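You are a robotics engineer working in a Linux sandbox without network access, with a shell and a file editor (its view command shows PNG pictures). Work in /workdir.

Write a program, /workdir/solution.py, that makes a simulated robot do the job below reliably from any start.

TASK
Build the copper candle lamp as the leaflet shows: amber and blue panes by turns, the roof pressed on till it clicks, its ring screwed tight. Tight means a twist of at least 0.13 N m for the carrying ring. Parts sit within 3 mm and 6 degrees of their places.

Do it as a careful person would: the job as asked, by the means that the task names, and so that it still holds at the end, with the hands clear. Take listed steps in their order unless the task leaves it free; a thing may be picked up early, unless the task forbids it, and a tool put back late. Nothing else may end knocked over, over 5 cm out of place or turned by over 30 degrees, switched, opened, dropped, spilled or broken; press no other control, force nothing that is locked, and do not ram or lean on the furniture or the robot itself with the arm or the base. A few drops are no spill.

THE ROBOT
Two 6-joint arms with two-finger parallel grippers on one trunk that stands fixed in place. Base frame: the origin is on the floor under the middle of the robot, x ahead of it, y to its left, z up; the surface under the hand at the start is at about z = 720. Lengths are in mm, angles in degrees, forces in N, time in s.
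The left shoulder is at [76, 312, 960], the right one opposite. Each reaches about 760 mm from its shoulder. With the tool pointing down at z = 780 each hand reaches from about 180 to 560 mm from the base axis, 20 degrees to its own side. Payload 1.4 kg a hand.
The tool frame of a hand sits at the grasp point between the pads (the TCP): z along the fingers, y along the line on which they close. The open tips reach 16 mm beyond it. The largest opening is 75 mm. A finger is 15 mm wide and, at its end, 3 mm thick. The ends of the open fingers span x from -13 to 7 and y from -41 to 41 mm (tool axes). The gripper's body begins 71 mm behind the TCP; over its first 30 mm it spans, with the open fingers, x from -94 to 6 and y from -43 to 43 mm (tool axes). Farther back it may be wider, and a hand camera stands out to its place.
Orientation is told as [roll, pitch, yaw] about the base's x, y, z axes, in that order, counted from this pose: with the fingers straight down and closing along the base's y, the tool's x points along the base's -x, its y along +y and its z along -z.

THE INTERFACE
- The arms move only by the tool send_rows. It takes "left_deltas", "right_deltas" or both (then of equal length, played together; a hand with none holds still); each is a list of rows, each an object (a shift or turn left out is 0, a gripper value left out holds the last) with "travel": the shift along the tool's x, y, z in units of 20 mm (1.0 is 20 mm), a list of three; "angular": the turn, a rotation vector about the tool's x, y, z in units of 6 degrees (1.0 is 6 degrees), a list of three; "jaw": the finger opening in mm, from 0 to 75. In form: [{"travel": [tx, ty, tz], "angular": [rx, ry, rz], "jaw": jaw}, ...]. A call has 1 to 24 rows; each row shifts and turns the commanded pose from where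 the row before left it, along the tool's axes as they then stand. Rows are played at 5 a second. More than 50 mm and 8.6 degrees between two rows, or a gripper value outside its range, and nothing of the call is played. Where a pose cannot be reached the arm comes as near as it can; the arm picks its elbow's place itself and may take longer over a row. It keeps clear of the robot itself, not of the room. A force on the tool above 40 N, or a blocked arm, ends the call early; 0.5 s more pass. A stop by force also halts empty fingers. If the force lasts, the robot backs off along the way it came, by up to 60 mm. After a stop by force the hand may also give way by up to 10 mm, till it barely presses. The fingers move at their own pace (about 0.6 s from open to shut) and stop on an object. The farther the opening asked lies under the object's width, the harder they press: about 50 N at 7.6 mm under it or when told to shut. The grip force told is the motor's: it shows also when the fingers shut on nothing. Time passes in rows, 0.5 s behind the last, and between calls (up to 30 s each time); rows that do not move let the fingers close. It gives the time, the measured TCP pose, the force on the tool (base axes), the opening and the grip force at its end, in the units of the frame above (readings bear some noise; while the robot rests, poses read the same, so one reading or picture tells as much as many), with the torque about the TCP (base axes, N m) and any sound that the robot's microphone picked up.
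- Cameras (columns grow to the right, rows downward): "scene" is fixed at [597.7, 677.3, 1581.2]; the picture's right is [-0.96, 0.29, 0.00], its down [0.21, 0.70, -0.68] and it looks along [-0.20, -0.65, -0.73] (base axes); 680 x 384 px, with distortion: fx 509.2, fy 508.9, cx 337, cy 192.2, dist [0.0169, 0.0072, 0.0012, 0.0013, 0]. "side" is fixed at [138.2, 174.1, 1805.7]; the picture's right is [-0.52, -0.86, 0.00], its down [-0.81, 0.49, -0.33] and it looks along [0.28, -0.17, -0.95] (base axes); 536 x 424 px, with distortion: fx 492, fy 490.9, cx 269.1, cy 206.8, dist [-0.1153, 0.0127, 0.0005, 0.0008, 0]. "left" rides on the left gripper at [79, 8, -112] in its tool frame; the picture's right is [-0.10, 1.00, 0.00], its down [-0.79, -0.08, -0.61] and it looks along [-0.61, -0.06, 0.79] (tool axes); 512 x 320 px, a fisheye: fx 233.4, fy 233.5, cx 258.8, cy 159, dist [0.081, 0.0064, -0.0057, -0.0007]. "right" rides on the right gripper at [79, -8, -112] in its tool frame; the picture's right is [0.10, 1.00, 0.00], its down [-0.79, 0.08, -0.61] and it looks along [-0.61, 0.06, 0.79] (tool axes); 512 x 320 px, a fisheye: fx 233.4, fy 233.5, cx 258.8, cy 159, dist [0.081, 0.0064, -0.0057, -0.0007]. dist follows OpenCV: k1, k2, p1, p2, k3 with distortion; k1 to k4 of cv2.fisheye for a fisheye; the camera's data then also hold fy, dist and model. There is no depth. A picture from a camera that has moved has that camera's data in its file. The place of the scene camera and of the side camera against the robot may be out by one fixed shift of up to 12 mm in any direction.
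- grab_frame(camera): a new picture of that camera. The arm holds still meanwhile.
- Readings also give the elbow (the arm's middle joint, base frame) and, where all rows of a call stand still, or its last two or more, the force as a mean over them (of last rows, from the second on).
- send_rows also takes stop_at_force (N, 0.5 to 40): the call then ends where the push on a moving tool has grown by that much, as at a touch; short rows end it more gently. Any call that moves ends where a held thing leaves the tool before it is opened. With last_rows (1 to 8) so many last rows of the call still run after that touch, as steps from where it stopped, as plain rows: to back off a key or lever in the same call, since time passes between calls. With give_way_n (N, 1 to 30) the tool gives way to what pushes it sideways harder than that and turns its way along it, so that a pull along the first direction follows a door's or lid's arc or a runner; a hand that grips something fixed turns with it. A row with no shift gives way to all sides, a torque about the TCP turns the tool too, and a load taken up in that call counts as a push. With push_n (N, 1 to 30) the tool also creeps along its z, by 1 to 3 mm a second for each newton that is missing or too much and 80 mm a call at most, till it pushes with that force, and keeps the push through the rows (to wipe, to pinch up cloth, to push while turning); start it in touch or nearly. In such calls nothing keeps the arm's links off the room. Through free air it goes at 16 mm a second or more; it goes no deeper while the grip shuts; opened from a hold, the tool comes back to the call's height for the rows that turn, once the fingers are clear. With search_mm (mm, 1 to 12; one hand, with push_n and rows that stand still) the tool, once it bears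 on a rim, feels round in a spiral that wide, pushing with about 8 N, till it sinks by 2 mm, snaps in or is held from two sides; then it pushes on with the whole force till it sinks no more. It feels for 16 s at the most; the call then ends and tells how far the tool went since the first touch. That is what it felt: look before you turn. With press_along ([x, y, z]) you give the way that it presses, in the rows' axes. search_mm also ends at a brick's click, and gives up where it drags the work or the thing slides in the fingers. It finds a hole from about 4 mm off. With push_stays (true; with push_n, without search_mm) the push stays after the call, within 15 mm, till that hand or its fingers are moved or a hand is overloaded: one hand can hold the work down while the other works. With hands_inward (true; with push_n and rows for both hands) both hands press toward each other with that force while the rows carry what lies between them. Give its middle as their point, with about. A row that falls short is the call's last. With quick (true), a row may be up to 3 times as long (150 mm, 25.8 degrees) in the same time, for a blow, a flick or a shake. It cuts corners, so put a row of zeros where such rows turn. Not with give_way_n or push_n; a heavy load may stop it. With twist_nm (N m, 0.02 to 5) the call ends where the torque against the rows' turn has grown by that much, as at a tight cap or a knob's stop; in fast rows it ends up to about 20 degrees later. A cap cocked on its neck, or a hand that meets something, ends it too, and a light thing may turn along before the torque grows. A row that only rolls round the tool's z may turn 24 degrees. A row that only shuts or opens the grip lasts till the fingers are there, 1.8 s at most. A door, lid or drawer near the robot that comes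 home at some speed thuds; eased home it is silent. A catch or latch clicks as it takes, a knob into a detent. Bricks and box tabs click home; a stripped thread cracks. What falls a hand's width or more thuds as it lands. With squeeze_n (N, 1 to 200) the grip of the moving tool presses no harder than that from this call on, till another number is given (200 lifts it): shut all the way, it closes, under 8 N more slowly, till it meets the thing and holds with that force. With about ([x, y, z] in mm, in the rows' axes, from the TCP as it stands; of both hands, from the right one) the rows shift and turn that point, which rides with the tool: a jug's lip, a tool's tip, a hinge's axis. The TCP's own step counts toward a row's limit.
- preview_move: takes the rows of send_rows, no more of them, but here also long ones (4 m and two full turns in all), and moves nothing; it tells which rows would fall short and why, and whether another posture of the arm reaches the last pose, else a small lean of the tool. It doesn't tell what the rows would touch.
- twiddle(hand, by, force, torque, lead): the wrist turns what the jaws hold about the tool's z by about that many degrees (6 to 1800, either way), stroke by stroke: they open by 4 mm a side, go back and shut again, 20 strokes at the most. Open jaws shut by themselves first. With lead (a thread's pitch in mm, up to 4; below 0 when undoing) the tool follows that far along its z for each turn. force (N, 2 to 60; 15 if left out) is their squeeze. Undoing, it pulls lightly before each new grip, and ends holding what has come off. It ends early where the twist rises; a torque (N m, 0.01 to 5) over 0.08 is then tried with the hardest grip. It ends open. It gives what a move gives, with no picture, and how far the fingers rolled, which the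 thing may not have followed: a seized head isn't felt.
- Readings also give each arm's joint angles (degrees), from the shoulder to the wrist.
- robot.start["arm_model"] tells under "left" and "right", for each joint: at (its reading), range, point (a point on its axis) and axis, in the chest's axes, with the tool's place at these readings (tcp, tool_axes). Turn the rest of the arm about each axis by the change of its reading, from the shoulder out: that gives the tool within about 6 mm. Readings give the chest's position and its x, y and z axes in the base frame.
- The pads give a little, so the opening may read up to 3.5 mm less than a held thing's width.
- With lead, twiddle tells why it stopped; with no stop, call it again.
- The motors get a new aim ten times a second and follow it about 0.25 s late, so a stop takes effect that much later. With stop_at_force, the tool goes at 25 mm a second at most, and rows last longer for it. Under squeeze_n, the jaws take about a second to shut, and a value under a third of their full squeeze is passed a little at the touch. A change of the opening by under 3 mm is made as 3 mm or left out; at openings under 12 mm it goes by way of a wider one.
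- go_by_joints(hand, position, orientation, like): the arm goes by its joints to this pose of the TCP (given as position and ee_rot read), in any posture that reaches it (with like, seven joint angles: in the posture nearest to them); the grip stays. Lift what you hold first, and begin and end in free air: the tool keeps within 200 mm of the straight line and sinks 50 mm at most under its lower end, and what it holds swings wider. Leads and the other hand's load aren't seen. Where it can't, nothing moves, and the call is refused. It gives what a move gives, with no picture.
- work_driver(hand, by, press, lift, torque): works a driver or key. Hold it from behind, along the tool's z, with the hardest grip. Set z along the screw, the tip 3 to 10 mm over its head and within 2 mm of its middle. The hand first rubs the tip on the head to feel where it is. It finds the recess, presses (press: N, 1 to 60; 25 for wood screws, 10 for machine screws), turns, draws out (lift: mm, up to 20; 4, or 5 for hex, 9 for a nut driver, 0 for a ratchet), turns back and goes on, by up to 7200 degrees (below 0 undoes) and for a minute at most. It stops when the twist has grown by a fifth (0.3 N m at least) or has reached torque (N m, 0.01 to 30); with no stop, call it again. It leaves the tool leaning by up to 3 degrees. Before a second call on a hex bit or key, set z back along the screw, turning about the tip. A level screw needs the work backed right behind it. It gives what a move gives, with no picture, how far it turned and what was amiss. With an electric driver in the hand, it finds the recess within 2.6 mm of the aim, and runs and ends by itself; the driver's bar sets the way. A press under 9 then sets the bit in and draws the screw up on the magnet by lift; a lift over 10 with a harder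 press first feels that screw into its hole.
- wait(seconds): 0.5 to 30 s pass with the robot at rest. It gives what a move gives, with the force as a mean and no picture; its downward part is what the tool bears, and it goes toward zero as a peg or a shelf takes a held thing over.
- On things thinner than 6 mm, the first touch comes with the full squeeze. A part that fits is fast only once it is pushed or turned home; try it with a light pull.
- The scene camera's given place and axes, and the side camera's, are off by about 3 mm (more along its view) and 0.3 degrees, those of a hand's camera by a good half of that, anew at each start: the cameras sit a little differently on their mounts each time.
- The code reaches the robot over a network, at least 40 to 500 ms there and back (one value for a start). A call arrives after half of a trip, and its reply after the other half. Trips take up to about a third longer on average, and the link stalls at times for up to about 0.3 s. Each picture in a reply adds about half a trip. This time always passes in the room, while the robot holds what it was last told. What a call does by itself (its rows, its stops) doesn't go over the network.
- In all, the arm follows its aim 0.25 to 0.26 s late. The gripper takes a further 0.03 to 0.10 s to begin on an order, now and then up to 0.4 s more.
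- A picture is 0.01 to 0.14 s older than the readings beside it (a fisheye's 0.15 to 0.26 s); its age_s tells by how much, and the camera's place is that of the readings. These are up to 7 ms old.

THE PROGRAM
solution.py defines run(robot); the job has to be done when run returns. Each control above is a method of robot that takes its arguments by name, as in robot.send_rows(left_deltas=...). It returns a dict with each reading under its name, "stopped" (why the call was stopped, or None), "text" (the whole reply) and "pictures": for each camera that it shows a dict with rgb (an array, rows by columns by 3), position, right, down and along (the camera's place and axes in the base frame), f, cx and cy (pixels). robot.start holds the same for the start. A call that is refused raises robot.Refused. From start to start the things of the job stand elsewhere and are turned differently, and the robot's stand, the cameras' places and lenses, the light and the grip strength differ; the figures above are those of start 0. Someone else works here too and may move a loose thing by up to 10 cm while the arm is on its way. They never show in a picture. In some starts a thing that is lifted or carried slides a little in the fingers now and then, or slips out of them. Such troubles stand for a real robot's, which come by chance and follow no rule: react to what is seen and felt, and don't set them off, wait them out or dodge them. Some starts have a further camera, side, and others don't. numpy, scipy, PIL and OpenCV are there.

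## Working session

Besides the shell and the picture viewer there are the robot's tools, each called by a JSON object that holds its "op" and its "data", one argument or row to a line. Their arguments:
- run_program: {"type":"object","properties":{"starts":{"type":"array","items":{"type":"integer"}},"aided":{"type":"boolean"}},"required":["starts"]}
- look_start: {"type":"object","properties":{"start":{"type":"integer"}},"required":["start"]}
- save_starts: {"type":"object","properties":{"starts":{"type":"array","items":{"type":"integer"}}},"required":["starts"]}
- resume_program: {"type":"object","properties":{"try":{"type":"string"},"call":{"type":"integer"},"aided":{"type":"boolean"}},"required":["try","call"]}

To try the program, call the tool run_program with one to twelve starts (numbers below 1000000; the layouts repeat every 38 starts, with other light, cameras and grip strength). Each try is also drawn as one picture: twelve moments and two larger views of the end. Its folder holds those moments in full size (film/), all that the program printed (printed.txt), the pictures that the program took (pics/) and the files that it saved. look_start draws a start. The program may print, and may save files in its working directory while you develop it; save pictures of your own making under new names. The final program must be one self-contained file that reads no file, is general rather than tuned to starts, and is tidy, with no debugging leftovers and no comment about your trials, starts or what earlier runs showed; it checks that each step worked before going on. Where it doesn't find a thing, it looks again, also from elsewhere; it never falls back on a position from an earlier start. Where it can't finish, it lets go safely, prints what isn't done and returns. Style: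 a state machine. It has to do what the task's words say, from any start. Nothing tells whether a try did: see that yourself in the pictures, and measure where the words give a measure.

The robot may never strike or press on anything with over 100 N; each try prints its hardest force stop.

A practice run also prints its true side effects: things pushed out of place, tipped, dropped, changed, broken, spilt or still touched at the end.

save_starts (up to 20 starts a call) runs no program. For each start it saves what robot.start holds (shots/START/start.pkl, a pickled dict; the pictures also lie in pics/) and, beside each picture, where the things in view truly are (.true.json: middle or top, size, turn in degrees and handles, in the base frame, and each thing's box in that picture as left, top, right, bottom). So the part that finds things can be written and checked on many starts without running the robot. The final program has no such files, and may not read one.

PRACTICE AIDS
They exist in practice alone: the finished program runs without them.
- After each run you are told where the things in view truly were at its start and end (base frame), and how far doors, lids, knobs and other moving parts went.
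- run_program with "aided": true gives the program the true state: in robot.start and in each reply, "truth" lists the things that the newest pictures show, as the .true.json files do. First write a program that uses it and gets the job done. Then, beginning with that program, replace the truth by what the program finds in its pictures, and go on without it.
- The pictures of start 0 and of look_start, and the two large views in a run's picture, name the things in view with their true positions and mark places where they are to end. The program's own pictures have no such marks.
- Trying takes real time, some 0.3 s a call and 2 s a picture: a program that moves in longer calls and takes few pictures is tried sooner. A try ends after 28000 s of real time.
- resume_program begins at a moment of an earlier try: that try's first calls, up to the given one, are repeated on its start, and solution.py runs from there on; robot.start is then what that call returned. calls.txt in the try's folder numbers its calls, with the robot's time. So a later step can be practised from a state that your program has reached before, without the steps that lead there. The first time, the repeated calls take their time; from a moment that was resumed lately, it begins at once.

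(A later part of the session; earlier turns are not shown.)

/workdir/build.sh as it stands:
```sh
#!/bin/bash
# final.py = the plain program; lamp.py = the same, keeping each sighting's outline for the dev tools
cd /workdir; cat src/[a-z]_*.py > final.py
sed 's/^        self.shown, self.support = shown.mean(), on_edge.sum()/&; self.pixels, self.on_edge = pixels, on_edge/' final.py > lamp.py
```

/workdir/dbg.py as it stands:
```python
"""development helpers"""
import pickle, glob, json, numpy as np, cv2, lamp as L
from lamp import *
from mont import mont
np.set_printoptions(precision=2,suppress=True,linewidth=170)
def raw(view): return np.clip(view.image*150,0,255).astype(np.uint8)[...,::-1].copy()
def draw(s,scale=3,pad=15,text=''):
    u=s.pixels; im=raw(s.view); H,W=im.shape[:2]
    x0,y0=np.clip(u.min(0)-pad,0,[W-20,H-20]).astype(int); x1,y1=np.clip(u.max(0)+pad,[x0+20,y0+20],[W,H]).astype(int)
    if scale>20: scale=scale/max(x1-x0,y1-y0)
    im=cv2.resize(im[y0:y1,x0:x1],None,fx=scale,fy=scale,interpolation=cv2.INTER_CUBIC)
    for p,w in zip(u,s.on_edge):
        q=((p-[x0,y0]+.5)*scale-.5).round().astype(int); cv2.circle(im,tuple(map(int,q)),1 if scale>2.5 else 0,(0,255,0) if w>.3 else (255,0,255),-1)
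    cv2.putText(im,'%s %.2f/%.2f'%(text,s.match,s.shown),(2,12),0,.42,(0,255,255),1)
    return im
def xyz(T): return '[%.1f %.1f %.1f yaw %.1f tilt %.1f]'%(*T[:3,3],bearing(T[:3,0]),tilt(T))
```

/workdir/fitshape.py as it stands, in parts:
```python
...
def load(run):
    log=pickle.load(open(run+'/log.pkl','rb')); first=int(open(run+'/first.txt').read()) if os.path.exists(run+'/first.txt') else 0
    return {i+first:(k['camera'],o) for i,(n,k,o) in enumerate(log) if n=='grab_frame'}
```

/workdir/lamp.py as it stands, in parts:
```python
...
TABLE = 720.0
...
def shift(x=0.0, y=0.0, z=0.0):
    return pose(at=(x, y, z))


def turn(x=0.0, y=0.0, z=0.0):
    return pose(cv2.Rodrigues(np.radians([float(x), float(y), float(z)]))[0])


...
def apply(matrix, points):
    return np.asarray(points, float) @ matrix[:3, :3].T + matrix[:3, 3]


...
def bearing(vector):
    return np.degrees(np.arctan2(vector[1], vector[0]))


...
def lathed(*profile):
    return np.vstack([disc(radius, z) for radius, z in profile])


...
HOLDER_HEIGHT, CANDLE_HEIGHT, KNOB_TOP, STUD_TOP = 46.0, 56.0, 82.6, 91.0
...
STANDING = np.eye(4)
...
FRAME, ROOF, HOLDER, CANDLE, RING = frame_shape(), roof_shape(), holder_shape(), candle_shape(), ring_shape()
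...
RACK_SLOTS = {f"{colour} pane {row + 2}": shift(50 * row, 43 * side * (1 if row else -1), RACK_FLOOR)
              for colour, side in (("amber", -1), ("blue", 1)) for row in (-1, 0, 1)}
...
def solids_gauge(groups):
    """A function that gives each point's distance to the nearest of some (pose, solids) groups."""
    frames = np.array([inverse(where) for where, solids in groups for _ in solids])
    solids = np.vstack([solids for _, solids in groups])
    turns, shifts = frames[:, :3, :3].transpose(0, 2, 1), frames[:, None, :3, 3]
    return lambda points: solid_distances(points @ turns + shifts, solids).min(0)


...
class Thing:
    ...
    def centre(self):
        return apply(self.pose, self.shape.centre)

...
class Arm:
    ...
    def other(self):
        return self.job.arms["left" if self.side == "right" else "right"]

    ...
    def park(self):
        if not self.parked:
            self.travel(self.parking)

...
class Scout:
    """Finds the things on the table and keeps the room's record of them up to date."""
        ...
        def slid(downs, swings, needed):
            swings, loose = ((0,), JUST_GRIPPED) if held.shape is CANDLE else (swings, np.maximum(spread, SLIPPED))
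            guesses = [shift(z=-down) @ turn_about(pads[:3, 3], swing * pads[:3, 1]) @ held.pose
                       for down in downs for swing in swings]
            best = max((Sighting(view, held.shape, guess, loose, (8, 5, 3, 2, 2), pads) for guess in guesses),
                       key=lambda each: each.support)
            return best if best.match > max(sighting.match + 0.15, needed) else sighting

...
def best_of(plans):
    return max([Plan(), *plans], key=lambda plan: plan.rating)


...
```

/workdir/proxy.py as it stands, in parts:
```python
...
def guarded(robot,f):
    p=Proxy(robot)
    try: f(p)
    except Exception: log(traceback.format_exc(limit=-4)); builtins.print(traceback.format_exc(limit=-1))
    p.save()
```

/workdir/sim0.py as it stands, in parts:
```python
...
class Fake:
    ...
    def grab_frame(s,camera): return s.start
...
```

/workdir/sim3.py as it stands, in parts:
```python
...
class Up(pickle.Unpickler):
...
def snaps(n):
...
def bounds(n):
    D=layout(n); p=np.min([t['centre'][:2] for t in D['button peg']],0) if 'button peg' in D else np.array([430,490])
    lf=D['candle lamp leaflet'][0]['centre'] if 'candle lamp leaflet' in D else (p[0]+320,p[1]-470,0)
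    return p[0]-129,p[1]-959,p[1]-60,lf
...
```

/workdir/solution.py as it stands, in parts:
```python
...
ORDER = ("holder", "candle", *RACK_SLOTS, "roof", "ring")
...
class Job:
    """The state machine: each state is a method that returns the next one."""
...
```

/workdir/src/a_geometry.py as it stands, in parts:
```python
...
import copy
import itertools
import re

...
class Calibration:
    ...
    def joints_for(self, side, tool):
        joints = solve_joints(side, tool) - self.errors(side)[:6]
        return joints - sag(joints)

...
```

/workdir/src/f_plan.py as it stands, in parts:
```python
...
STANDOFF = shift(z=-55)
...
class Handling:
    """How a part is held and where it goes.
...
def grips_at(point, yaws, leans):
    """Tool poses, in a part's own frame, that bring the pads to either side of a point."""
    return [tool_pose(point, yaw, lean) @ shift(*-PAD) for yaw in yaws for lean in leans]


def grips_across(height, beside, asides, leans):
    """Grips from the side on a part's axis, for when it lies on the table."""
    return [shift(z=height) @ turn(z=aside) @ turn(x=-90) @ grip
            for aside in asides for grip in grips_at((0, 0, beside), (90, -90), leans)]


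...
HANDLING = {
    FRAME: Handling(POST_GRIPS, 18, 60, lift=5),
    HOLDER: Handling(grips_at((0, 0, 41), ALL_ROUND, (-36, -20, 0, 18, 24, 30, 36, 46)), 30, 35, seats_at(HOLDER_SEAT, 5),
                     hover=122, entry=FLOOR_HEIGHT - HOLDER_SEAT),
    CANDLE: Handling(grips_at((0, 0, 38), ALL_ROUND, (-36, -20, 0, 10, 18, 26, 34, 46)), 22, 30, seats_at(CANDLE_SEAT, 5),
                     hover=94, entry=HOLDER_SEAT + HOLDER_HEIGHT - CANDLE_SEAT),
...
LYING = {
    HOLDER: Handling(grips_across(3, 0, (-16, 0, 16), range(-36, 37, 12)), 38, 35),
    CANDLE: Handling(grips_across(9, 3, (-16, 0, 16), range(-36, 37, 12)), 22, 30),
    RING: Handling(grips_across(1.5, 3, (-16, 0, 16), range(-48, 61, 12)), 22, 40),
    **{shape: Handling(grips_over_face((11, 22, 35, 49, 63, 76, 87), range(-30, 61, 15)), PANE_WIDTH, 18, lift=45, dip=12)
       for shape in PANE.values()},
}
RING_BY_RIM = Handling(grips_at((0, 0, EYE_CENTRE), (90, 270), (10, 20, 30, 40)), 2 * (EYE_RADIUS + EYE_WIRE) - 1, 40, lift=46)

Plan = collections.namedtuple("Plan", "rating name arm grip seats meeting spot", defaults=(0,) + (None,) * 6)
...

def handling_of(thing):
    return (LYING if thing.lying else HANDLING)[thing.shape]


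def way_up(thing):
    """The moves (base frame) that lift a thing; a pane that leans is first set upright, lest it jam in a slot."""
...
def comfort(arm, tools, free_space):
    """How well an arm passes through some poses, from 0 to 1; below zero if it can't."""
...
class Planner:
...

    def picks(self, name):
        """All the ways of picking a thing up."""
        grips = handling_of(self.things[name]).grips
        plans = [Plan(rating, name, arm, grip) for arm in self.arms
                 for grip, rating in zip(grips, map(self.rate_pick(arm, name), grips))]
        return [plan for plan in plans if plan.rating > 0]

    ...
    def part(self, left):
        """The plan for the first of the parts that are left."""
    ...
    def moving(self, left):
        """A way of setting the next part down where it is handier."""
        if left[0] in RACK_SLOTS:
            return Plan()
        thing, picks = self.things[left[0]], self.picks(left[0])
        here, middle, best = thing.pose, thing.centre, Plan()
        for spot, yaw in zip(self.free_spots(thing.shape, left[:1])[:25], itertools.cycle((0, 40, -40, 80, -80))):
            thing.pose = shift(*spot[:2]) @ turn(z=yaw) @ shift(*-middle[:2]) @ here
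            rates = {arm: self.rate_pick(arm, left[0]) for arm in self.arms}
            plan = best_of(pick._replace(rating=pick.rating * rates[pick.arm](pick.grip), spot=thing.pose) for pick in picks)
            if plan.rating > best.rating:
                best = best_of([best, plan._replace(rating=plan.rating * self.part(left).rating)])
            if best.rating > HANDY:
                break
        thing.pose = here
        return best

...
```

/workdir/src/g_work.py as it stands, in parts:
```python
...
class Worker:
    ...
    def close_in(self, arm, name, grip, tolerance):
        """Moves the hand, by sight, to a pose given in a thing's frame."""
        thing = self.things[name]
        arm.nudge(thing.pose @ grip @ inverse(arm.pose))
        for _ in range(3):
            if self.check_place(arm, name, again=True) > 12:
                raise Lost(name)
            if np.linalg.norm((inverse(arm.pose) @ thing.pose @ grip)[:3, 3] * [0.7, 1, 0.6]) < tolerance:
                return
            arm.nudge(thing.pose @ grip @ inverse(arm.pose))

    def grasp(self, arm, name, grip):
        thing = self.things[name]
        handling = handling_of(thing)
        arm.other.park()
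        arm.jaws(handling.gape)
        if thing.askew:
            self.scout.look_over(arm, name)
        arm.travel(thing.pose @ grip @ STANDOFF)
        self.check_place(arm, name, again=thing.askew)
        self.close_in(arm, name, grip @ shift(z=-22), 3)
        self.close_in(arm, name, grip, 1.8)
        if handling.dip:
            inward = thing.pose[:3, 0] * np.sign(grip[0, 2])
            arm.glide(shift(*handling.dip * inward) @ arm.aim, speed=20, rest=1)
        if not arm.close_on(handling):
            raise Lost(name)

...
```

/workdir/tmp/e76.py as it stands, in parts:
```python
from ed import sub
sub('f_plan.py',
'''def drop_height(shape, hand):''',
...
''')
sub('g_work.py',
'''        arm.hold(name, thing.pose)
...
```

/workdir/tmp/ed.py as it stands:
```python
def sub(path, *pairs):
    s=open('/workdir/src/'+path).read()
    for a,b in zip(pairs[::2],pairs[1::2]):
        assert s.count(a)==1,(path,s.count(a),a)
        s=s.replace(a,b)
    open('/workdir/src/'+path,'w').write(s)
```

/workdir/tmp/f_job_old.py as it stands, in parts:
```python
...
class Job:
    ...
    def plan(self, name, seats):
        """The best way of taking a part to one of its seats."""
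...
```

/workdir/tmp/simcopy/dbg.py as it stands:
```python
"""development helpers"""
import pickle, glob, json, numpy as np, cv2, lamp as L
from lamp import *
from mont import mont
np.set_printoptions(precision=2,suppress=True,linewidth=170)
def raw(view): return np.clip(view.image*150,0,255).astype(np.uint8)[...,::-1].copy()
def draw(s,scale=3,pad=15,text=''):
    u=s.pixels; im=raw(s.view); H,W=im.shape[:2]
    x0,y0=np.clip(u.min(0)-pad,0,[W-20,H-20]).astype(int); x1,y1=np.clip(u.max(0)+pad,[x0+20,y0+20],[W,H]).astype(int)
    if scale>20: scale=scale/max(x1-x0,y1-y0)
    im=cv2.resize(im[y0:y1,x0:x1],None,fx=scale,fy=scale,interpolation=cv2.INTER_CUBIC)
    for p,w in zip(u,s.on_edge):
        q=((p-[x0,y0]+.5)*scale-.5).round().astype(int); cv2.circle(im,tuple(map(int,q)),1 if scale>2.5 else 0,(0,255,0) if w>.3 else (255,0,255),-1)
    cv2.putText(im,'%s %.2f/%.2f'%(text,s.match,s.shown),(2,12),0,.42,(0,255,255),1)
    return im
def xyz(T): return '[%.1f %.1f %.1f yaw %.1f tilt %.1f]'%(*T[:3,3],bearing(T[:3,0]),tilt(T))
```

View /workdir/tmp/m.png

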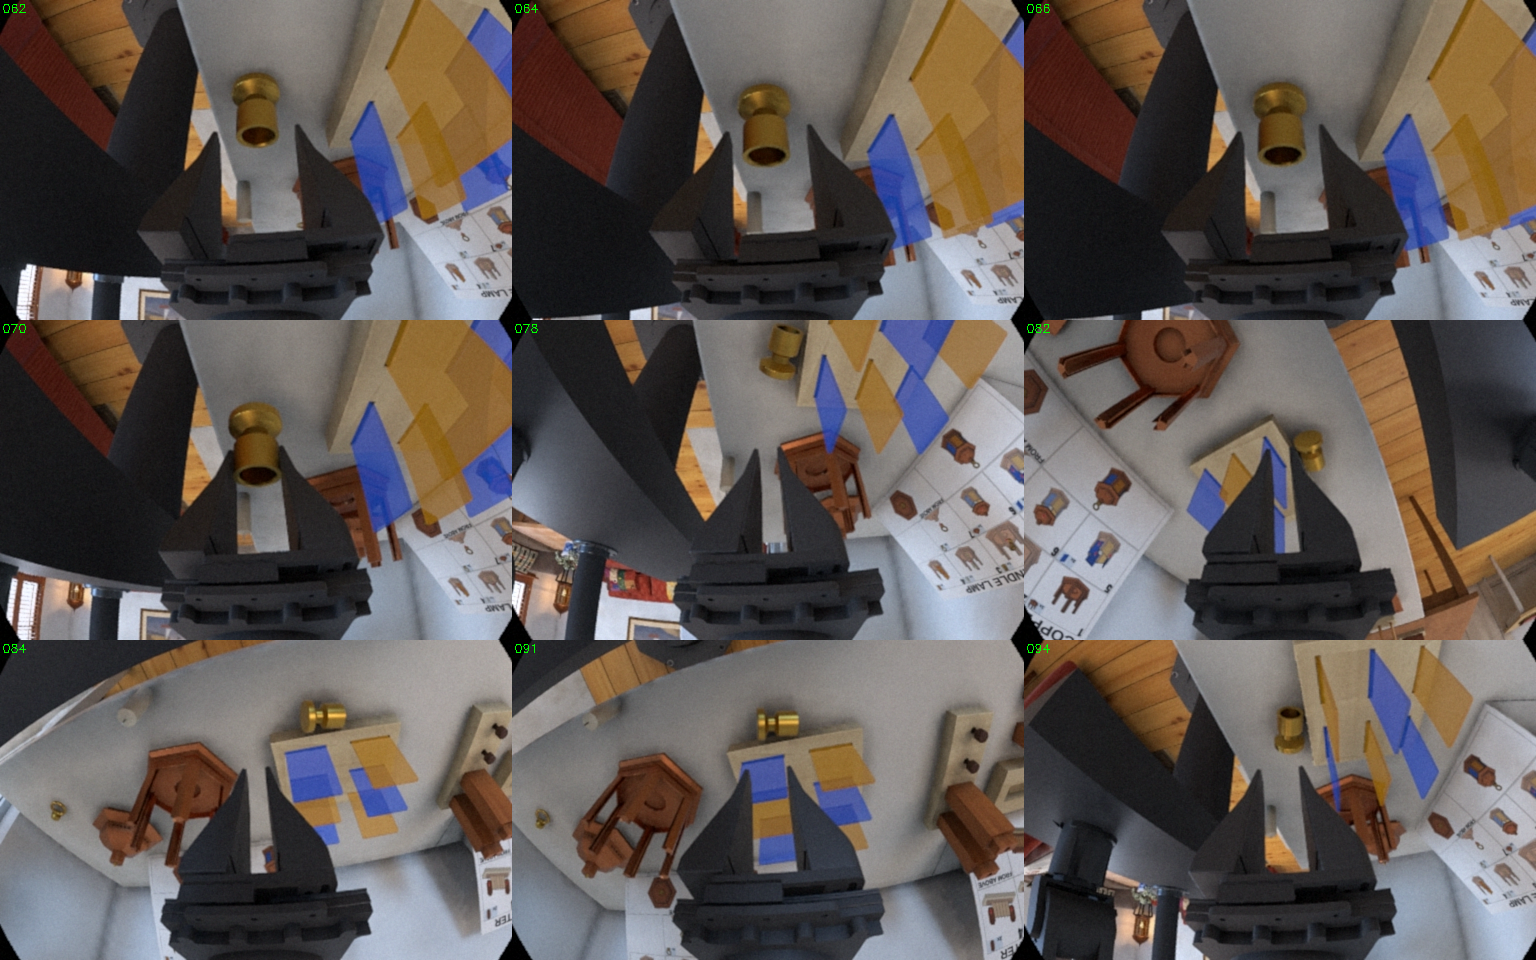

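```bash
cd /workdir; sed -n 50,80p sim3.py; rm -f tmp/sim3_*.pkl; cat > sim4.py <<'EOF'
"""a round part toppled near its place and rolled until it meets something; only that part is played"""
import sys
src=open('/workdir/sim3.py').read().split('def displace')[0]; exec(src)
def topple(j,rng,name,n):
    front,wall,left,lf=bounds(n); th=j.things[name]
    d=solids_gauge([(t.pose,t.shape.solids) for k,t in j.things.items() if k!=name])
    rest=th.shape.rests[1][0]; dense=np.vstack([lathed(*[(r,z) for z in np.linspace(a,b,5)]) for r,a,b in ({'holder':[(19,0,7),(15,24,46)],'candle':[(11,0,56)]}[name])])
    def ok(T):
        pts=apply(T,dense); return d(pts).min()>0 and not ((pts[:,0]>lf[0]-105)&(abs(pts[:,1]-lf[1])<220)).any() and pts[:,1].min()>wall and pts[:,1].max()<left
    for _ in range(300):
        c=th.centre[:2]+rng.normal(0,25,2); yaw=rng.uniform(0,360); way=rng.choice([-1,1]); far=rng.uniform(20,110); T=None
        for s in np.arange(0,far,1.0):
            Q=shift(*c,TABLE)@turn(z=yaw)@shift(x=way*s)@shift(*-apply(rest,th.shape.centre)[:2])@rest
            if not ok(Q): break
            T=Q
        if T is not None and apply(T,th.shape.centre)[0]>front+10: return T,d(apply(T,dense)).min()
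def trial(n,S,name,seed):
    j=Up(io.BytesIO(S[name])).load(); rng=np.random.default_rng(seed*1000+n); T,near=topple(j,rng,name,n)
    j.things[name].pose=T; c=j.things[name].centre; out=[]; steps=[]
    Scout.search=lambda s,nm: None; L.print=lambda *a: out.append(' '.join(map(str,a))[9:50])
    state=j.choose; t=time.time()
    while state and j.left[0]==name and len(out)<2:
        if state.__name__ in('move_part','slide_frame','pick'): steps.append('%s:%s%.2f'%(state.__name__[:4],j.plan.arm.side[0],j.plan.rating))
        try: state=state()
        except Trouble as e: out.append(str(e)[:40]); j.trouble=e; state=j.recover
    print('ok  ' if j.left[0]!=name else 'FAIL',n,name,seed,c[:2].round(),'yaw %.0f near %.0f'%(bearing(T[:3,2]),near),*steps,out,'%.0fs'%(time.time()-t),flush=True)
if __name__=='__main__':
    k=int(sys.argv[1])
    for n in range(k,38,2):
        S=snaps(n)
        for name in sys.argv[2].split(','):
            for seed in range(int(sys.argv[3]),int(sys.argv[4])): trial(n,S,name,seed)
EOF
(timeout 1500 python sim4.py 0 holder,candle 0 2 > tmp/s4a0.txt 2>&1 & timeout 1500 python sim4.py 1 holder,candle 0 2 > tmp/s4a1.txt 2>&1; wait); cat tmp/s4a?.txt | cut -c1-170 | grep -v "^ok" | head -70; cat tmp/s4a?.txt | wc -l
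```

```text
    def follow(a,path,**k):
        for q in path[::2]+path[-1:]:
            p,r=a.spheres(q,a.reading('opening')); near[0]=min(near[0],(p[:,1]-r)[p[:,0]>170].min(initial=999)-wall)
        return FOLLOW(a,path,**k)
    Arm.follow=follow
    count=len(j.left); j.survey=lambda: j.choose; done=[]
    last={'frame':count-3,'rack':count-6}.get(name,count-1)
    def progress():
        Job.note_progress(j)
        if len(j.left)<=last: raise StopIteration
    j.note_progress=progress
    try: j.run()
    except StopIteration: done=[1]
    return bool(done),name,n,seed,c[:2].round().astype(int).tolist(),'wall %d near %d'%(wall,near[0]),'bounds %d %d'%(j.room.right,j.room.back),sorted(set(out))
FOLLOW=Arm.follow
if __name__=='__main__':
    k=int(sys.argv[1]); names=sys.argv[2].split(','); seeds=range(int(sys.argv[3]),int(sys.argv[4]))
    for n in range(k,38,2):
        S=snaps(n)
        for name in names:
            for seed in seeds:
                t=time.time(); r=trial(n,S,name,seed)
                if r: builtins.print(*r,'%.0fs'%(time.time()-t),flush=True)
Still running in the background as job /tmp/bash_jobs.1000/e46a385bb5db (pid 11234).
```

```bash
cd /workdir; sed -n 1,30p src/a_*.py; cd tmp; python - <<'EOF'
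from ed import sub
sub('f_plan.py','''def grips_across(height, beside, asides, leans):
    """Grips from the side on a part's axis, for when it lies on the table."""
    return [shift(z=height) @ turn(z=aside) @ turn(x=-90) @ grip
            for aside in asides for grip in grips_at((0, 0, beside), (90, -90), leans)]
''','''def grips_across(height, beside, asides, leans, yaws=(90, -90)):
    """Grips from the side on a part's axis, for when it lies on the table."""
    return [shift(z=height) @ turn(z=aside) @ turn(x=-90) @ grip
            for aside in asides for grip in grips_at((0, 0, beside), yaws, leans)]


def grips_by_ends(length, short):
    """Grips on the two ends of a lying part, with the pads short of its axis."""
    return [grip @ shift(z=-short) for grip in grips_across(length / 2, 0, (0,), range(-48, 49, 12), (0, 180))]
''',
'''RING_BY_RIM =''','''BY_ENDS = {HOLDER: Handling(grips_by_ends(HOLDER_HEIGHT, 1), HOLDER_HEIGHT, 35),
           CANDLE: Handling(grips_by_ends(CANDLE_HEIGHT, 12), CANDLE_HEIGHT, 15)}
RING_BY_RIM =''',
'''def handling_of(thing):
    return (LYING if thing.lying else HANDLING)[thing.shape]
''','''def handling_of(thing, grip=STANDING):
    by_ends = abs(grip[2, 1]) > 0.9
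    return (BY_ENDS if by_ends else LYING if thing.lying else HANDLING)[thing.shape]
''',
'''        thing = self.things[name]
        handling, moves = handling_of(thing), way_up(thing)
        free_space, when_shut = (arm.gauge(opening, ignore=(name,), alone=True) for opening in (handling.gape, handling.width - 4))

        def rate(grip):
            tool = thing.pose @ grip
            rating = comfort(arm, [tool, tool @ STANDOFF, *(move @ tool for move in moves)], free_space)
            return rating if rating > 0 and when_shut(arm.joints_for(tool)).min() > 0 else 0
''','''        thing, moves = self.things[name], way_up(self.things[name])
        gauge = functools.cache(lambda opening: arm.gauge(opening, ignore=(name,), alone=True))

        def rate(grip):
            handling, tool = handling_of(thing, grip), thing.pose @ grip
            rating = comfort(arm, [tool, tool @ STANDOFF, *(move @ tool for move in moves)], gauge(handling.gape))
            return rating if rating > 0 and gauge(handling.width - 4)(arm.joints_for(tool)).min() > 0 else 0
''',
'''    def picks(self, name):
        """All the ways of picking a thing up."""
        grips = handling_of(self.things[name]).grips
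''','''    def picks(self, name, handling=None):
        """All the ways of picking a thing up."""
        grips = (handling or handling_of(self.things[name])).grips
''',
'''        """A way of setting the next part down where it is handier."""
        if left[0] in RACK_SLOTS:
            return Plan()
        thing, picks = self.things[left[0]], self.picks(left[0])
''','''        """A way of setting the next part down where it is handier; one that has rolled against something is taken by its ends."""
        if left[0] in RACK_SLOTS:
            return Plan()
        thing = self.things[left[0]]
        picks = self.picks(left[0]) or self.picks(left[0], BY_ENDS.get(thing.shape) if thing.lying else None)
''')
sub('g_work.py','''        handling = handling_of(thing)
        arm.other.park()''','''        handling = handling_of(thing, grip)
        arm.other.park()''')
sub('a_geometry.py','import itertools\n','import functools\nimport itertools\n')
EOF
```

```text
"""Builds the copper candle lamp: frame, holder, candle, panes, roof, carrying ring.

The parts are found and measured by fitting their outlines to the hand cameras' pictures.
Every look at the frame also refines the arms' calibration.  Lengths are in mm, angles in
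degrees; poses are 4 x 4 matrices in the base frame unless their name says otherwise.
"""
import collections
import copy
import itertools
import re

import cv2
import numpy as np
from scipy.spatial.distance import cdist
from scipy.spatial.transform import Rotation

TABLE = 720.0
UP = np.array([0.0, 0.0, 1.0])


class Trouble(Exception):
    """A step did not go as it should."""


class Lost(Trouble):
    """A thing is not where it was thought to be."""

    def __init__(self, name):
        super().__init__(f"the {name} is not where it was")
        self.name = name
```

```bash
cd /workdir; cat tmp/s4a?.txt | cut -c1-170 | grep -v "^ok" | head -70; cat tmp/s4a?.txt | wc -l;  cat tmp/s4a?.txt | cut -c1-170 | grep "^ok" | head -10; pgrep -f sim4 | wc -l
```

```text
<string>:24: DeprecationWarning: Pickle, copy, and deepcopy support will be removed from itertools in Python 3.14.
/workdir/sim4.py:18: DeprecationWarning: Pickle, copy, and deepcopy support will be removed from itertools in Python 3.14.
  j=Up(io.BytesIO(S[name])).load(); rng=np.random.default_rng(seed*1000+n); T,near=topple(j,rng,name,n)
FAIL 0 holder 1 [ 478. -250.] yaw 80 near 0 ['no hand can put the holder in', 'no hand can put the holder in'] 16s
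FAIL 2 holder 0 [515.  75.] yaw -157 near 61 ['no hand can put the holder in', 'no hand can put the holder in'] 16s
FAIL 2 holder 1 [541. -48.] yaw 179 near 0 ['no hand can put the holder in', 'no hand can put the holder in'] 15s
FAIL 4 candle 1 [297.  90.] yaw -40 near 0 ['no hand can put the candle in', 'no hand can put the candle in'] 19s
FAIL 6 candle 0 [238. 418.] yaw 43 near 129 ['no hand can put the candle in', 'no hand can put the candle in'] 35s
FAIL 8 candle 1 [463. 131.] yaw -82 near 6 ['no hand can put the candle in', 'no hand can put the candle in'] 10s
FAIL 12 holder 0 [228. 242.] yaw -22 near 59 ['no hand can put the holder in', 'no hand can put the holder in'] 16s
FAIL 12 holder 1 [232. 196.] yaw -4 near 56 ['no hand can put the holder in', 'no hand can put the holder in'] 16s
FAIL 12 candle 1 [260.  64.] yaw -42 near 1 slid:l0.04 ['no hand can put the candle in', 'no hand can put the candle in'] 71s
FAIL 14 holder 0 [627. -31.] yaw 163 near 56 ['no hand can put the holder in', 'no hand can put the holder in'] 17s
FAIL 20 candle 1 [422. -50.] yaw -131 near 0 slid:r0.04 ['no hand can put the candle in', 'no hand can put the candle in'] 26s
FAIL 24 holder 0 [ 524. -274.] yaw 117 near 0 ['no hand can put the holder in', 'no hand can put the holder in'] 15s
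FAIL 24 candle 0 [426. 119.] yaw 117 near 1 ['no hand can put the candle in', 'no hand can put the candle in'] 16s
FAIL 26 holder 1 [321.  79.] yaw -20 near 6 ['no hand can put the holder in', 'no hand can put the holder in'] 15s
FAIL 28 candle 1 [553. 214.] yaw 153 near 44 ['no hand can put the candle in', 'no hand can put the candle in'] 15s
FAIL 30 candle 0 [468. 116.] yaw -57 near 8 ['no hand can put the candle in', 'no hand can put the candle in'] 10s
FAIL 32 candle 1 [390. 131.] yaw -91 near 0 ['no hand can put the candle in', 'no hand can put the candle in'] 18s
<string>:24: DeprecationWarning: Pickle, copy, and deepcopy support will be removed from itertools in Python 3.14.
/workdir/sim4.py:18: DeprecationWarning: Pickle, copy, and deepcopy support will be removed from itertools in Python 3.14.
  j=Up(io.BytesIO(S[name])).load(); rng=np.random.default_rng(seed*1000+n); T,near=topple(j,rng,name,n)
FAIL 3 candle 1 [357. 187.] yaw -39 near 1 ['no hand can put the candle in', 'no hand can put the candle in'] 17s
FAIL 7 holder 0 [437. -20.] yaw -171 near 41 ['no hand can put the holder in', 'no hand can put the holder in'] 23s
FAIL 7 holder 1 [447.  43.] yaw 141 near 20 ['no hand can put the holder in', 'no hand can put the holder in'] 19s
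FAIL 9 holder 0 [ 406. -178.] yaw 127 near 0 ['no hand can put the holder in', 'no hand can put the holder in'] 17s
FAIL 11 holder 1 [ 427. -208.] yaw -13 near 0 ['no hand can put the holder in', 'no hand can put the holder in'] 12s
FAIL 17 holder 0 [632. -64.] yaw 111 near 37 ['no hand can put the holder in', 'no hand can put the holder in'] 11s
FAIL 17 holder 1 [ 643. -110.] yaw -100 near 66 ['no hand can put the holder in', 'no hand can put the holder in'] 18s
FAIL 19 candle 1 [472. 243.] yaw -54 near 1 ['no hand can put the candle in', 'no hand can put the candle in'] 15s
FAIL 21 candle 0 [423. 148.] yaw 166 near 0 ['no hand can put the candle in', 'no hand can put the candle in'] 14s
FAIL 21 candle 1 [452. 109.] yaw -49 near 0 ['no hand can put the candle in', 'no hand can put the candle in'] 14s
FAIL 23 holder 1 [577. -74.] yaw -32 near 21 ['no hand can put the holder in', 'no hand can put the holder in'] 12s
FAIL 25 candle 0 [312. 247.] yaw -12 near 29 ['no hand can put the candle in', 'no hand can put the candle in'] 55s
FAIL 27 holder 0 [ 447. -117.] yaw -46 near 0 ['no hand can put the holder in', 'no hand can put the holder in'] 16s
FAIL 27 candle 1 [430. 264.] yaw 113 near 0 ['no hand can put the candle in', 'no hand can put the candle in'] 16s
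FAIL 29 holder 1 [419.  90.] yaw -72 near 15 ['no hand can put the holder in', 'no hand can put the holder in'] 19s
FAIL 29 candle 1 [442. 234.] yaw -72 near 0 ['no hand can put the candle in', 'no hand can put the candle in'] 20s
FAIL 31 candle 0 [574.  79.] yaw 152 near 1 ['no hand can put the candle in', 'no hand can put the candle in'] 14s
FAIL 33 candle 0 [419. 184.] yaw 106 near 1 ['no hand can put the candle in', 'no hand can put the candle in'] 17s
FAIL 35 candle 0 [391.  76.] yaw -123 near 0 ['no hand can put the candle in', 'no hand can put the candle in'] 21s
147
ok   0 holder 0 [ 353. -256.] yaw -75 near 112 pick:r0.36 [] 4s
ok   0 candle 0 [388. 197.] yaw 173 near 46 move:l0.04 pick:l0.46 [] 42s
ok   0 candle 1 [428.  73.] yaw 80 near 24 slid:r0.37 pick:l0.37 [] 15s
ok   2 candle 0 [337. 224.] yaw -157 near 94 pick:l0.45 [] 5s
ok   2 candle 1 [363.  78.] yaw 179 near 42 pick:l0.45 [] 5s
ok   4 holder 0 [ 341. -142.] yaw -99 near 28 slid:r0.34 pick:r0.34 [] 6s
ok   4 holder 1 [328. -77.] yaw -40 near 0 slid:r0.39 pick:l0.39 [] 6s
ok   4 candle 0 [323.  41.] yaw -99 near 11 slid:r0.04 move:l0.14 pick:r0.43 [] 48s
ok   6 holder 0 [527. 143.] yaw 29 near 78 slid:l0.30 pick:l0.30 [] 15s
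ok   6 holder 1 [529. 136.] yaw 54 near 78 pick:l0.32 [] 4s
4
```

```bash
cd /workdir; sleep 45; pgrep -f sim4 | wc -l; cat tmp/s4a?.txt | grep -c ^FAIL; cat tmp/s4a?.txt | grep -c ^ok; ./build.sh; cat > tmp/why4.py <<'EOF'
import sys,warnings,re; warnings.simplefilter('ignore'); sys.path.insert(0,'/workdir')
import os; os.chdir('/workdir')
exec(open('/workdir/sim4.py').read().split("if __name__")[0])
cases=[(int(m[1]),m[2],int(m[3])) for f in sys.argv[2:] for l in open(f) if (m:=re.match(r'FAIL (\d+) (\w+) (\d+)',l))]
for n,name,seed in cases[int(sys.argv[1])::2]:
    S=snaps(n); j=Up(io.BytesIO(S[name])).load(); rng=np.random.default_rng(seed*1000+n); T,near=topple(j,rng,name,n)
    j.things[name].pose=T; th=j.things[name]
    a=j.planner.picks(name); b=j.planner.picks(name,BY_ENDS[th.shape])
    print(n,name,seed,th.centre[:2].round(),'yaw %.0f near %.0f'%(bearing(T[:3,2]),near),'across',len(a),'%.2f'%best_of(a).rating,'ends',len(b),'%.2f'%best_of(b).rating,'bounds',round(j.room.right),round(j.room.back),flush=True)
EOF
python tmp/why4.py 0 tmp/s4a?.txt > tmp/w0.txt & python tmp/why4.py 1 tmp/s4a?.txt > tmp/w1.txt; wait; cat tmp/w0.txt tmp/w1.txt | sort -k2,2 -k1n
```

```text
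2
36
113
3 candle 1 [357. 187.] yaw -39 near 1 across 0 0.00 ends 10 0.77 bounds -329 637
4 candle 1 [297.  90.] yaw -40 near 0 across 0 0.00 ends 1 0.41 bounds -376 560
6 candle 0 [238. 418.] yaw 43 near 129 across 0 0.00 ends 2 0.90 bounds -306 560
8 candle 1 [463. 131.] yaw -82 near 6 across 0 0.00 ends 4 0.73 bounds -351 684
12 candle 1 [260.  64.] yaw -42 near 1 across 0 0.00 ends 0 0.00 bounds -342 560
19 candle 1 [472. 243.] yaw -54 near 1 across 0 0.00 ends 3 0.74 bounds -387 669
20 candle 1 [422. -50.] yaw -131 near 0 across 0 0.00 ends 1 0.09 bounds -345 696
21 candle 0 [423. 148.] yaw 166 near 0 across 0 0.00 ends 0 0.00 bounds -345 631
21 candle 1 [452. 109.] yaw -49 near 0 across 0 0.00 ends 10 0.77 bounds -345 631
24 candle 0 [426. 119.] yaw 117 near 1 across 0 0.00 ends 8 0.80 bounds -473 699
25 candle 0 [312. 247.] yaw -12 near 29 across 1 0.05 ends 14 0.91 bounds -323 623
27 candle 1 [430. 264.] yaw 113 near 0 across 0 0.00 ends 2 0.62 bounds -305 592
28 candle 1 [553. 214.] yaw 153 near 44 across 0 0.00 ends 8 0.88 bounds -305 741
29 candle 1 [442. 234.] yaw -72 near 0 across 0 0.00 ends 4 0.63 bounds -333 643
30 candle 0 [468. 116.] yaw -57 near 8 across 0 0.00 ends 5 0.49 bounds -305 626
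31 candle 0 [574.  79.] yaw 152 near 1 across 0 0.00 ends 0 0.00 bounds -468 686
32 candle 1 [390. 131.] yaw -91 near 0 across 0 0.00 ends 7 0.76 bounds -320 578
33 candle 0 [419. 184.] yaw 106 near 1 across 0 0.00 ends 5 0.65 bounds -355 649
35 candle 0 [391.  76.] yaw -123 near 0 across 0 0.00 ends 2 0.21 bounds -462 566
0 holder 1 [ 478. -250.] yaw 80 near 0 across 0 0.00 ends 3 0.42 bounds -471 641
2 holder 0 [515.  75.] yaw -157 near 61 across 0 0.00 ends 2 0.42 bounds -305 644
2 holder 1 [541. -48.] yaw 179 near 0 across 0 0.00 ends 4 0.35 bounds -305 644
7 holder 0 [437. -20.] yaw -171 near 41 across 4 0.66 ends 12 0.54 bounds -355 686
7 holder 1 [447.  43.] yaw 141 near 20 across 5 0.55 ends 5 0.41 bounds -355 686
9 holder 0 [ 406. -178.] yaw 127 near 0 across 0 0.00 ends 4 0.57 bounds -305 644
11 holder 1 [ 427. -208.] yaw -13 near 0 across 0 0.00 ends 4 0.51 bounds -375 694
12 holder 0 [228. 242.] yaw -22 near 59 across 0 0.00 ends 2 0.46 bounds -342 560
12 holder 1 [232. 196.] yaw -4 near 56 across 0 0.00 ends 12 0.54 bounds -342 560
14 holder 0 [627. -31.] yaw 163 near 56 across 0 0.00 ends 0 0.00 bounds -324 622
17 holder 0 [632. -64.] yaw 111 near 37 across 0 0.00 ends 0 0.00 bounds -405 660
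17 holder 1 [ 643. -110.] yaw -100 near 66 across 0 0.00 ends 0 0.00 bounds -405 660
23 holder 1 [577. -74.] yaw -32 near 21 across 0 0.00 ends 0 0.00 bounds -373 584
24 holder 0 [ 524. -274.] yaw 117 near 0 across 0 0.00 ends 3 0.42 bounds -473 699
26 holder 1 [321.  79.] yaw -20 near 6 across 0 0.00 ends 7 0.53 bounds -407 589
27 holder 0 [ 447. -117.] yaw -46 near 0 across 0 0.00 ends 0 0.00 bounds -305 592
29 holder 1 [419.  90.] yaw -72 near 15 across 0 0.00 ends 4 0.27 bounds -333 643
```

```bash
cd /workdir/tmp; python - <<'EOF'
from ed import sub
sub('f_plan.py','''        """A way of setting the next part down where it is handier; one that has rolled against something is taken by its ends."""
        if left[0] in RACK_SLOTS:
            return Plan()
        thing = self.things[left[0]]
        picks = self.picks(left[0]) or self.picks(left[0], BY_ENDS.get(thing.shape) if thing.lying else None)
''','''        """A way of setting the next part down where it is handier.

        A toppled one may be taken by its ends, and is worth moving even if the frame has yet to be slid.
        """
        if left[0] in RACK_SLOTS:
            return Plan()
        thing = self.things[left[0]]
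        toppled = thing.lying and thing.shape in BY_ENDS
        picks = self.picks(left[0]) + (self.picks(left[0], BY_ENDS[thing.shape]) if toppled else [])
''',
'''plan._replace(rating=plan.rating * self.part(left).rating)])''','''plan._replace(rating=plan.rating * self.part(left).rating or 0.03 * toppled)])''')
EOF
cd ..; ./build.sh; cat > tmp/redo4.py <<'EOF'
import sys,warnings,re; warnings.simplefilter('ignore'); sys.path.insert(0,'/workdir')
import os; os.chdir('/workdir')
exec(open('/workdir/sim4.py').read().split("if __name__")[0])
cases=[(int(m[1]),m[2],int(m[3])) for f in sys.argv[2:] for l in open(f) if (m:=re.match(r'FAIL (\d+) (\w+) (\d+)',l))]
for n,name,seed in cases[int(sys.argv[1])::2]: trial(n,snaps(n),name,seed)
EOF
timeout 570 python tmp/redo4.py 0 tmp/s4a?.txt > tmp/s4b0.txt & timeout 570 python tmp/redo4.py 1 tmp/s4a?.txt > tmp/s4b1.txt; wait; cat tmp/s4b?.txt | cut -c1-170 | sort
```

```text
FAIL 14 holder 0 [627. -31.] yaw 163 near 56 ['no hand can put the holder in', 'no hand can put the holder in'] 19s
FAIL 17 holder 0 [632. -64.] yaw 111 near 37 ['no hand can put the holder in', 'no hand can put the holder in'] 13s
FAIL 17 holder 1 [ 643. -110.] yaw -100 near 66 ['no hand can put the holder in', 'no hand can put the holder in'] 20s
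FAIL 21 candle 0 [423. 148.] yaw 166 near 0 ['no hand can put the candle in', 'no hand can put the candle in'] 16s
FAIL 23 holder 1 [577. -74.] yaw -32 near 21 ['no hand can put the holder in', 'no hand can put the holder in'] 13s
FAIL 27 holder 0 [ 447. -117.] yaw -46 near 0 ['no hand can put the holder in', 'no hand can put the holder in'] 18s
FAIL 31 candle 0 [574.  79.] yaw 152 near 1 ['no hand can put the candle in', 'no hand can put the candle in'] 14s
FAIL 4 candle 1 [297.  90.] yaw -40 near 0 move:r0.03 move:r0.03 ['the right arm finds no free way', 'the right arm finds no free way'] 27s
ok   0 holder 1 [ 478. -250.] yaw 80 near 0 move:r0.07 pick:r0.39 [] 70s
ok   11 holder 1 [ 427. -208.] yaw -13 near 0 move:r0.06 pick:l0.37 [] 21s
ok   12 candle 1 [260.  64.] yaw -42 near 1 slid:l0.04 move:r0.03 slid:r0.34 pick:r0.34 [] 28s
ok   12 holder 0 [228. 242.] yaw -22 near 59 move:l0.06 pick:l0.40 [] 17s
ok   12 holder 1 [232. 196.] yaw -4 near 56 move:l0.10 pick:l0.36 [] 42s
ok   19 candle 1 [472. 243.] yaw -54 near 1 move:l0.24 pick:r0.44 [] 20s
ok   2 holder 0 [515.  75.] yaw -157 near 61 move:l0.08 pick:l0.39 [] 80s
ok   2 holder 1 [541. -48.] yaw 179 near 0 move:l0.03 slid:r0.04 move:r0.16 pick:r0.39 [] 92s
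ok   20 candle 1 [422. -50.] yaw -131 near 0 slid:r0.04 move:r0.28 pick:r0.35 [] 32s
ok   21 candle 1 [452. 109.] yaw -49 near 0 move:l0.21 pick:l0.39 [] 29s
ok   24 candle 0 [426. 119.] yaw 117 near 1 move:r0.30 pick:r0.45 [] 17s
ok   24 holder 0 [ 524. -274.] yaw 117 near 0 move:r0.07 pick:r0.39 [] 61s
ok   25 candle 0 [312. 247.] yaw -12 near 29 move:l0.29 pick:l0.32 [] 13s
ok   26 holder 1 [321.  79.] yaw -20 near 6 move:l0.12 pick:r0.39 [] 38s
ok   27 candle 1 [430. 264.] yaw 113 near 0 move:l0.15 pick:r0.35 [] 22s
ok   28 candle 1 [553. 214.] yaw 153 near 44 move:l0.21 pick:l0.26 [] 20s
ok   29 candle 1 [442. 234.] yaw -72 near 0 move:l0.17 pick:l0.44 [] 47s
ok   29 holder 1 [419.  90.] yaw -72 near 15 move:l0.03 move:l0.15 pick:l0.39 [] 112s
ok   3 candle 1 [357. 187.] yaw -39 near 1 move:r0.24 pick:r0.37 [] 14s
ok   30 candle 0 [468. 116.] yaw -57 near 8 move:r0.12 pick:r0.38 [] 37s
ok   32 candle 1 [390. 131.] yaw -91 near 0 move:l0.26 pick:r0.44 [] 21s
ok   33 candle 0 [419. 184.] yaw 106 near 1 move:r0.19 pick:r0.41 [] 53s
ok   6 candle 0 [238. 418.] yaw 43 near 129 move:l0.20 pick:r0.41 [] 22s
ok   7 holder 0 [437. -20.] yaw -171 near 41 move:r0.03 slid:l0.36 pick:r0.36 [] 18s
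ok   7 holder 1 [447.  43.] yaw 141 near 20 move:r0.03 slid:r0.39 pick:r0.39 [] 18s
ok   8 candle 1 [463. 131.] yaw -82 near 6 move:r0.21 pick:r0.39 [] 14s
ok   9 holder 0 [ 406. -178.] yaw 127 near 0 move:r0.13 pick:r0.40 [] 32s
```

```bash
cd /workdir; cat mkjob.py tmp/mkjob.py 2>/dev/null; cat dev_drop.py; tail -5 runs/082_start202/calls.txt
```

```text
"""rebuild a Job from the pictures of a plain run"""
import sys, json, glob, pickle, os
import numpy as np
from PIL import Image
from proxy import *
import proxy
class Run:
    def __init__(s,run):
        s.dir='runs/'+run; n=run.split('start')[1]
        class R: pass
        r=R(); r.start=pickle.load(open(f'shots/{n}/start.pkl','rb')); r.Refused=Exception
        s.job=Job(Proxy(r)); proxy.LOG=sys.stdout
        s.ids=sorted({int(os.path.basename(f)[:3]) for f in glob.glob(f'{s.dir}/pics/*.json')})[1:]
    def view(s,k):
        f=glob.glob(f'{s.dir}/pics/{k:03d}_*.json')[0]
        d=json.load(open(f)); d['rgb']=np.array(Image.open(f[:-5]+'.png').convert('RGB'))
        return View('left' if 'left' in f else 'right', d, s.job.calibration)
    def survey(s):
        sc=s.job.scout; todo=iter(s.ids); n=[0]
        sc.survey_views=lambda: [s.view(next(todo)) for _ in range(10)]
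        def close(*a,**k):
            n[0]+=1
            return s.view(next(todo)) if n[0]<=10 else None
        sc.close_view=close; park=Arm.park; Arm.park=lambda a: None
        sc.survey(); Arm.park=park; del sc.survey_views, sc.close_view
        s.job.surveyed=True
    def mount(s,frame,panes={}):
        j=s.job; T=j.things; T['frame'].place=frame
        T['holder']=Thing(HOLDER,shift(z=HOLDER_SEAT),T['frame']); T['candle']=Thing(CANDLE,shift(z=CANDLE_SEAT),T['frame'])
        for n,p in panes.items():
            T[n]=Thing(SHAPES[n],min(SLOTS,key=lambda q:np.linalg.norm((frame@q)[:2,3]-p)),T['frame'])
        j.left=[n for n in j.left if n not in ('holder','candle',*panes)]
    def lost(s,name):
        j=s.job; t=j.things[name]; j.things[name]=Thing(t.shape,settled(t.shape,t.pose)); j.room.missing.add(name)
        j.trouble=Trouble('slip'); j.setbacks=1; j.plan=Plan(1,name)
    def save(s,call):
        proxy.P.n=call; cwd=os.getcwd(); os.chdir(s.dir); snapshot(s.job,'built%d'%call,'recover'); os.chdir(cwd)
if __name__=='__main__':
    r=Run('071_start187'); r.survey(); print({n:xyz(t.pose) for n,t in r.job.things.items() if 'pane' not in n})
    r.mount(shift(324,11,720)@turn(z=-137)); print([k for k in r.ids if 110<k<136])
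    r.lost('amber pane 2'); r.save(129)
    r=Run('071_start191'); r.survey(); print({n:xyz(t.pose) for n,t in r.job.things.items() if 'pane' not in n})
    r.mount(r.job.things['frame'].pose,{'amber pane 1':(482,-45),'amber pane 2':(393,-16),'amber pane 3':(462,47),'blue pane 1':(409,35),'blue pane 3':(498,7)})
    r.lost('blue pane 2'); r.save(270)
"""development only: lets parts go early in a lift, to practise the recoveries"""
import sys; sys.path.insert(0,'/workdir')
from proxy import *
PANES, OTHERS = 0.6, 0.25
def main(p):
    rng=np.random.default_rng(int(abs(p.start['left_position'][0])*10)+int(time.time())%1000); todo={}; done=set()
    hold=Arm.hold
    def dhold(arm,name,where):
        hold(arm,name,where); todo.clear()
        if name not in done and rng.random()<(PANES if 'pane' in name else OTHERS):
            todo['rows']=int(rng.integers(1,8) if 'pane' in name else rng.integers(3,9))
        done.add(name)
    Arm.hold=dhold
    send=Arm.send
    def dsend(arm,rows,headings=(),**o):
        if arm.held and todo and not o:
            k=todo['rows']
            if len(rows)>k:
                todo.clear(); rows=[dict(r) for r in rows[:k+2]]; rows[k]['jaw']=min(arm.reading('opening')+5,75)
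                log('DROP',arm.held_name,k)
                send(arm,rows,headings[:len(rows)+1]); arm.resume(); arm.job.robot.wait(seconds=0.5); arm.jaws(max(arm.held_width-30,0),18)
                return None
            todo['rows']-=len(rows)
        return send(arm,rows,headings,**o)
    Arm.send=dsend
    after(Scout,'search',lambda r,s,name: log('FOUND',name,xyz(s.things[name].pose),'parent',s.things[name].parent is not None))
    job=Job(p); job.run()
    builtins.print('drops',sum('DROP' in l for l in open('log.txt')),open('log.txt').read().split('\n')[-2][:80])
def run(robot): guarded(robot,main)
124 243.4 s grab_frame
125 253.3 s send_rows
126 254.9 s send_rows
127 255.7 s send_rows
128 257.7 s send_rows
```

```bash
cd /workdir; cat > dev_fresh.py <<'EOF'
"""development only: begins the job afresh from a resumed moment"""
import sys; sys.path.insert(0,'/workdir')
from proxy import *
PARTS=2
def main(p):
    o=dict(p.wait(seconds=0.5)); o['pictures']={s:p.grab_frame(camera=s)['pictures'][s] for s in ('left','right')}
    p.start=o; g=Job.choose
    Job.choose=lambda j: j.withdraw if len(j.left)<=len(ORDER)-PARTS else g(j)
    Job(p).run()
def run(robot): guarded(robot,main)
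EOF
cp dev_fresh.py solution.py
```

```text
(no output)
```

{"op": "resume_program", "data": {
  "try": "082_start202",
  "call": 128,
  "aided": true
}}

```text
start 202: the program ran to its end; ended at 517 s after 118 calls; force stops 0; side effects: none; picture: runs/083_start202/film.png
truly, at the start (base frame, mm): copper frame middle [364.0, 63.0, 780.0], turned 24.0 degrees; candle holder middle [247.0, 263.0, 743.0], turned 94.0 degrees; short candle middle [216.0, 71.0, 750.0], turned 133.0 degrees; amber pane middle [335.0, 329.0, 777.0], turned -91.0 degrees; blue pane middle [334.0, 243.0, 777.0], turned -91.0 degrees; amber pane middle [384.0, 243.0, 777.0], turned -91.0 degrees; blue pane middle [385.0, 329.0, 777.0], turned -91.0 degrees; amber pane middle [435.0, 328.0, 777.0], turned -91.0 degrees; blue pane middle [434.0, 242.0, 777.0], turned -91.0 degrees; copper roof middle [451.0, -133.0, 765.0], turned 177.0 degrees; carrying ring middle [349.0, -257.0, 728.0], turned -149.0 degrees; pane rack middle [384.0, 286.0, 732.0], turned -91.0 degrees; button peg middle [340.0, 540.0, 748.0], turned 180.0 degrees; cedar rail middle [445.0, 540.0, 801.0], turned -90.0 degrees; button peg middle [390.0, 540.0, 748.0], turned 180.0 degrees; cedar rail middle [505.0, 540.0, 801.0], turned -90.0 degrees
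truly, at the end (base frame, mm): copper frame middle [364.0, 63.0, 780.0], turned 24.0 degrees; candle holder middle [293.0, 270.0, 737.0], turned 177.0 degrees; short candle middle [216.0, 71.0, 750.0], turned 133.0 degrees; amber pane middle [335.0, 329.0, 777.0], turned -91.0 degrees; blue pane middle [334.0, 243.0, 777.0], turned -91.0 degrees; amber pane middle [384.0, 243.0, 777.0], turned -91.0 degrees; blue pane middle [385.0, 329.0, 777.0], turned -91.0 degrees; amber pane middle [435.0, 328.0, 777.0], turned -91.0 degrees; blue pane middle [434.0, 242.0, 777.0], turned -91.0 degrees; copper roof middle [451.0, -133.0, 765.0], turned 177.0 degrees; carrying ring middle [349.0, -257.0, 728.0], turned -149.0 degrees; cedar rail middle [445.0, 540.0, 801.0], turned -90.0 degrees; pane rack middle [384.0, 286.0, 732.0], turned -91.0 degrees; button peg middle [340.0, 540.0, 748.0], turned 180.0 degrees; button peg middle [390.0, 540.0, 748.0], turned 180.0 degrees; cedar rail middle [505.0, 540.0, 801.0], turned -90.0 degrees
```

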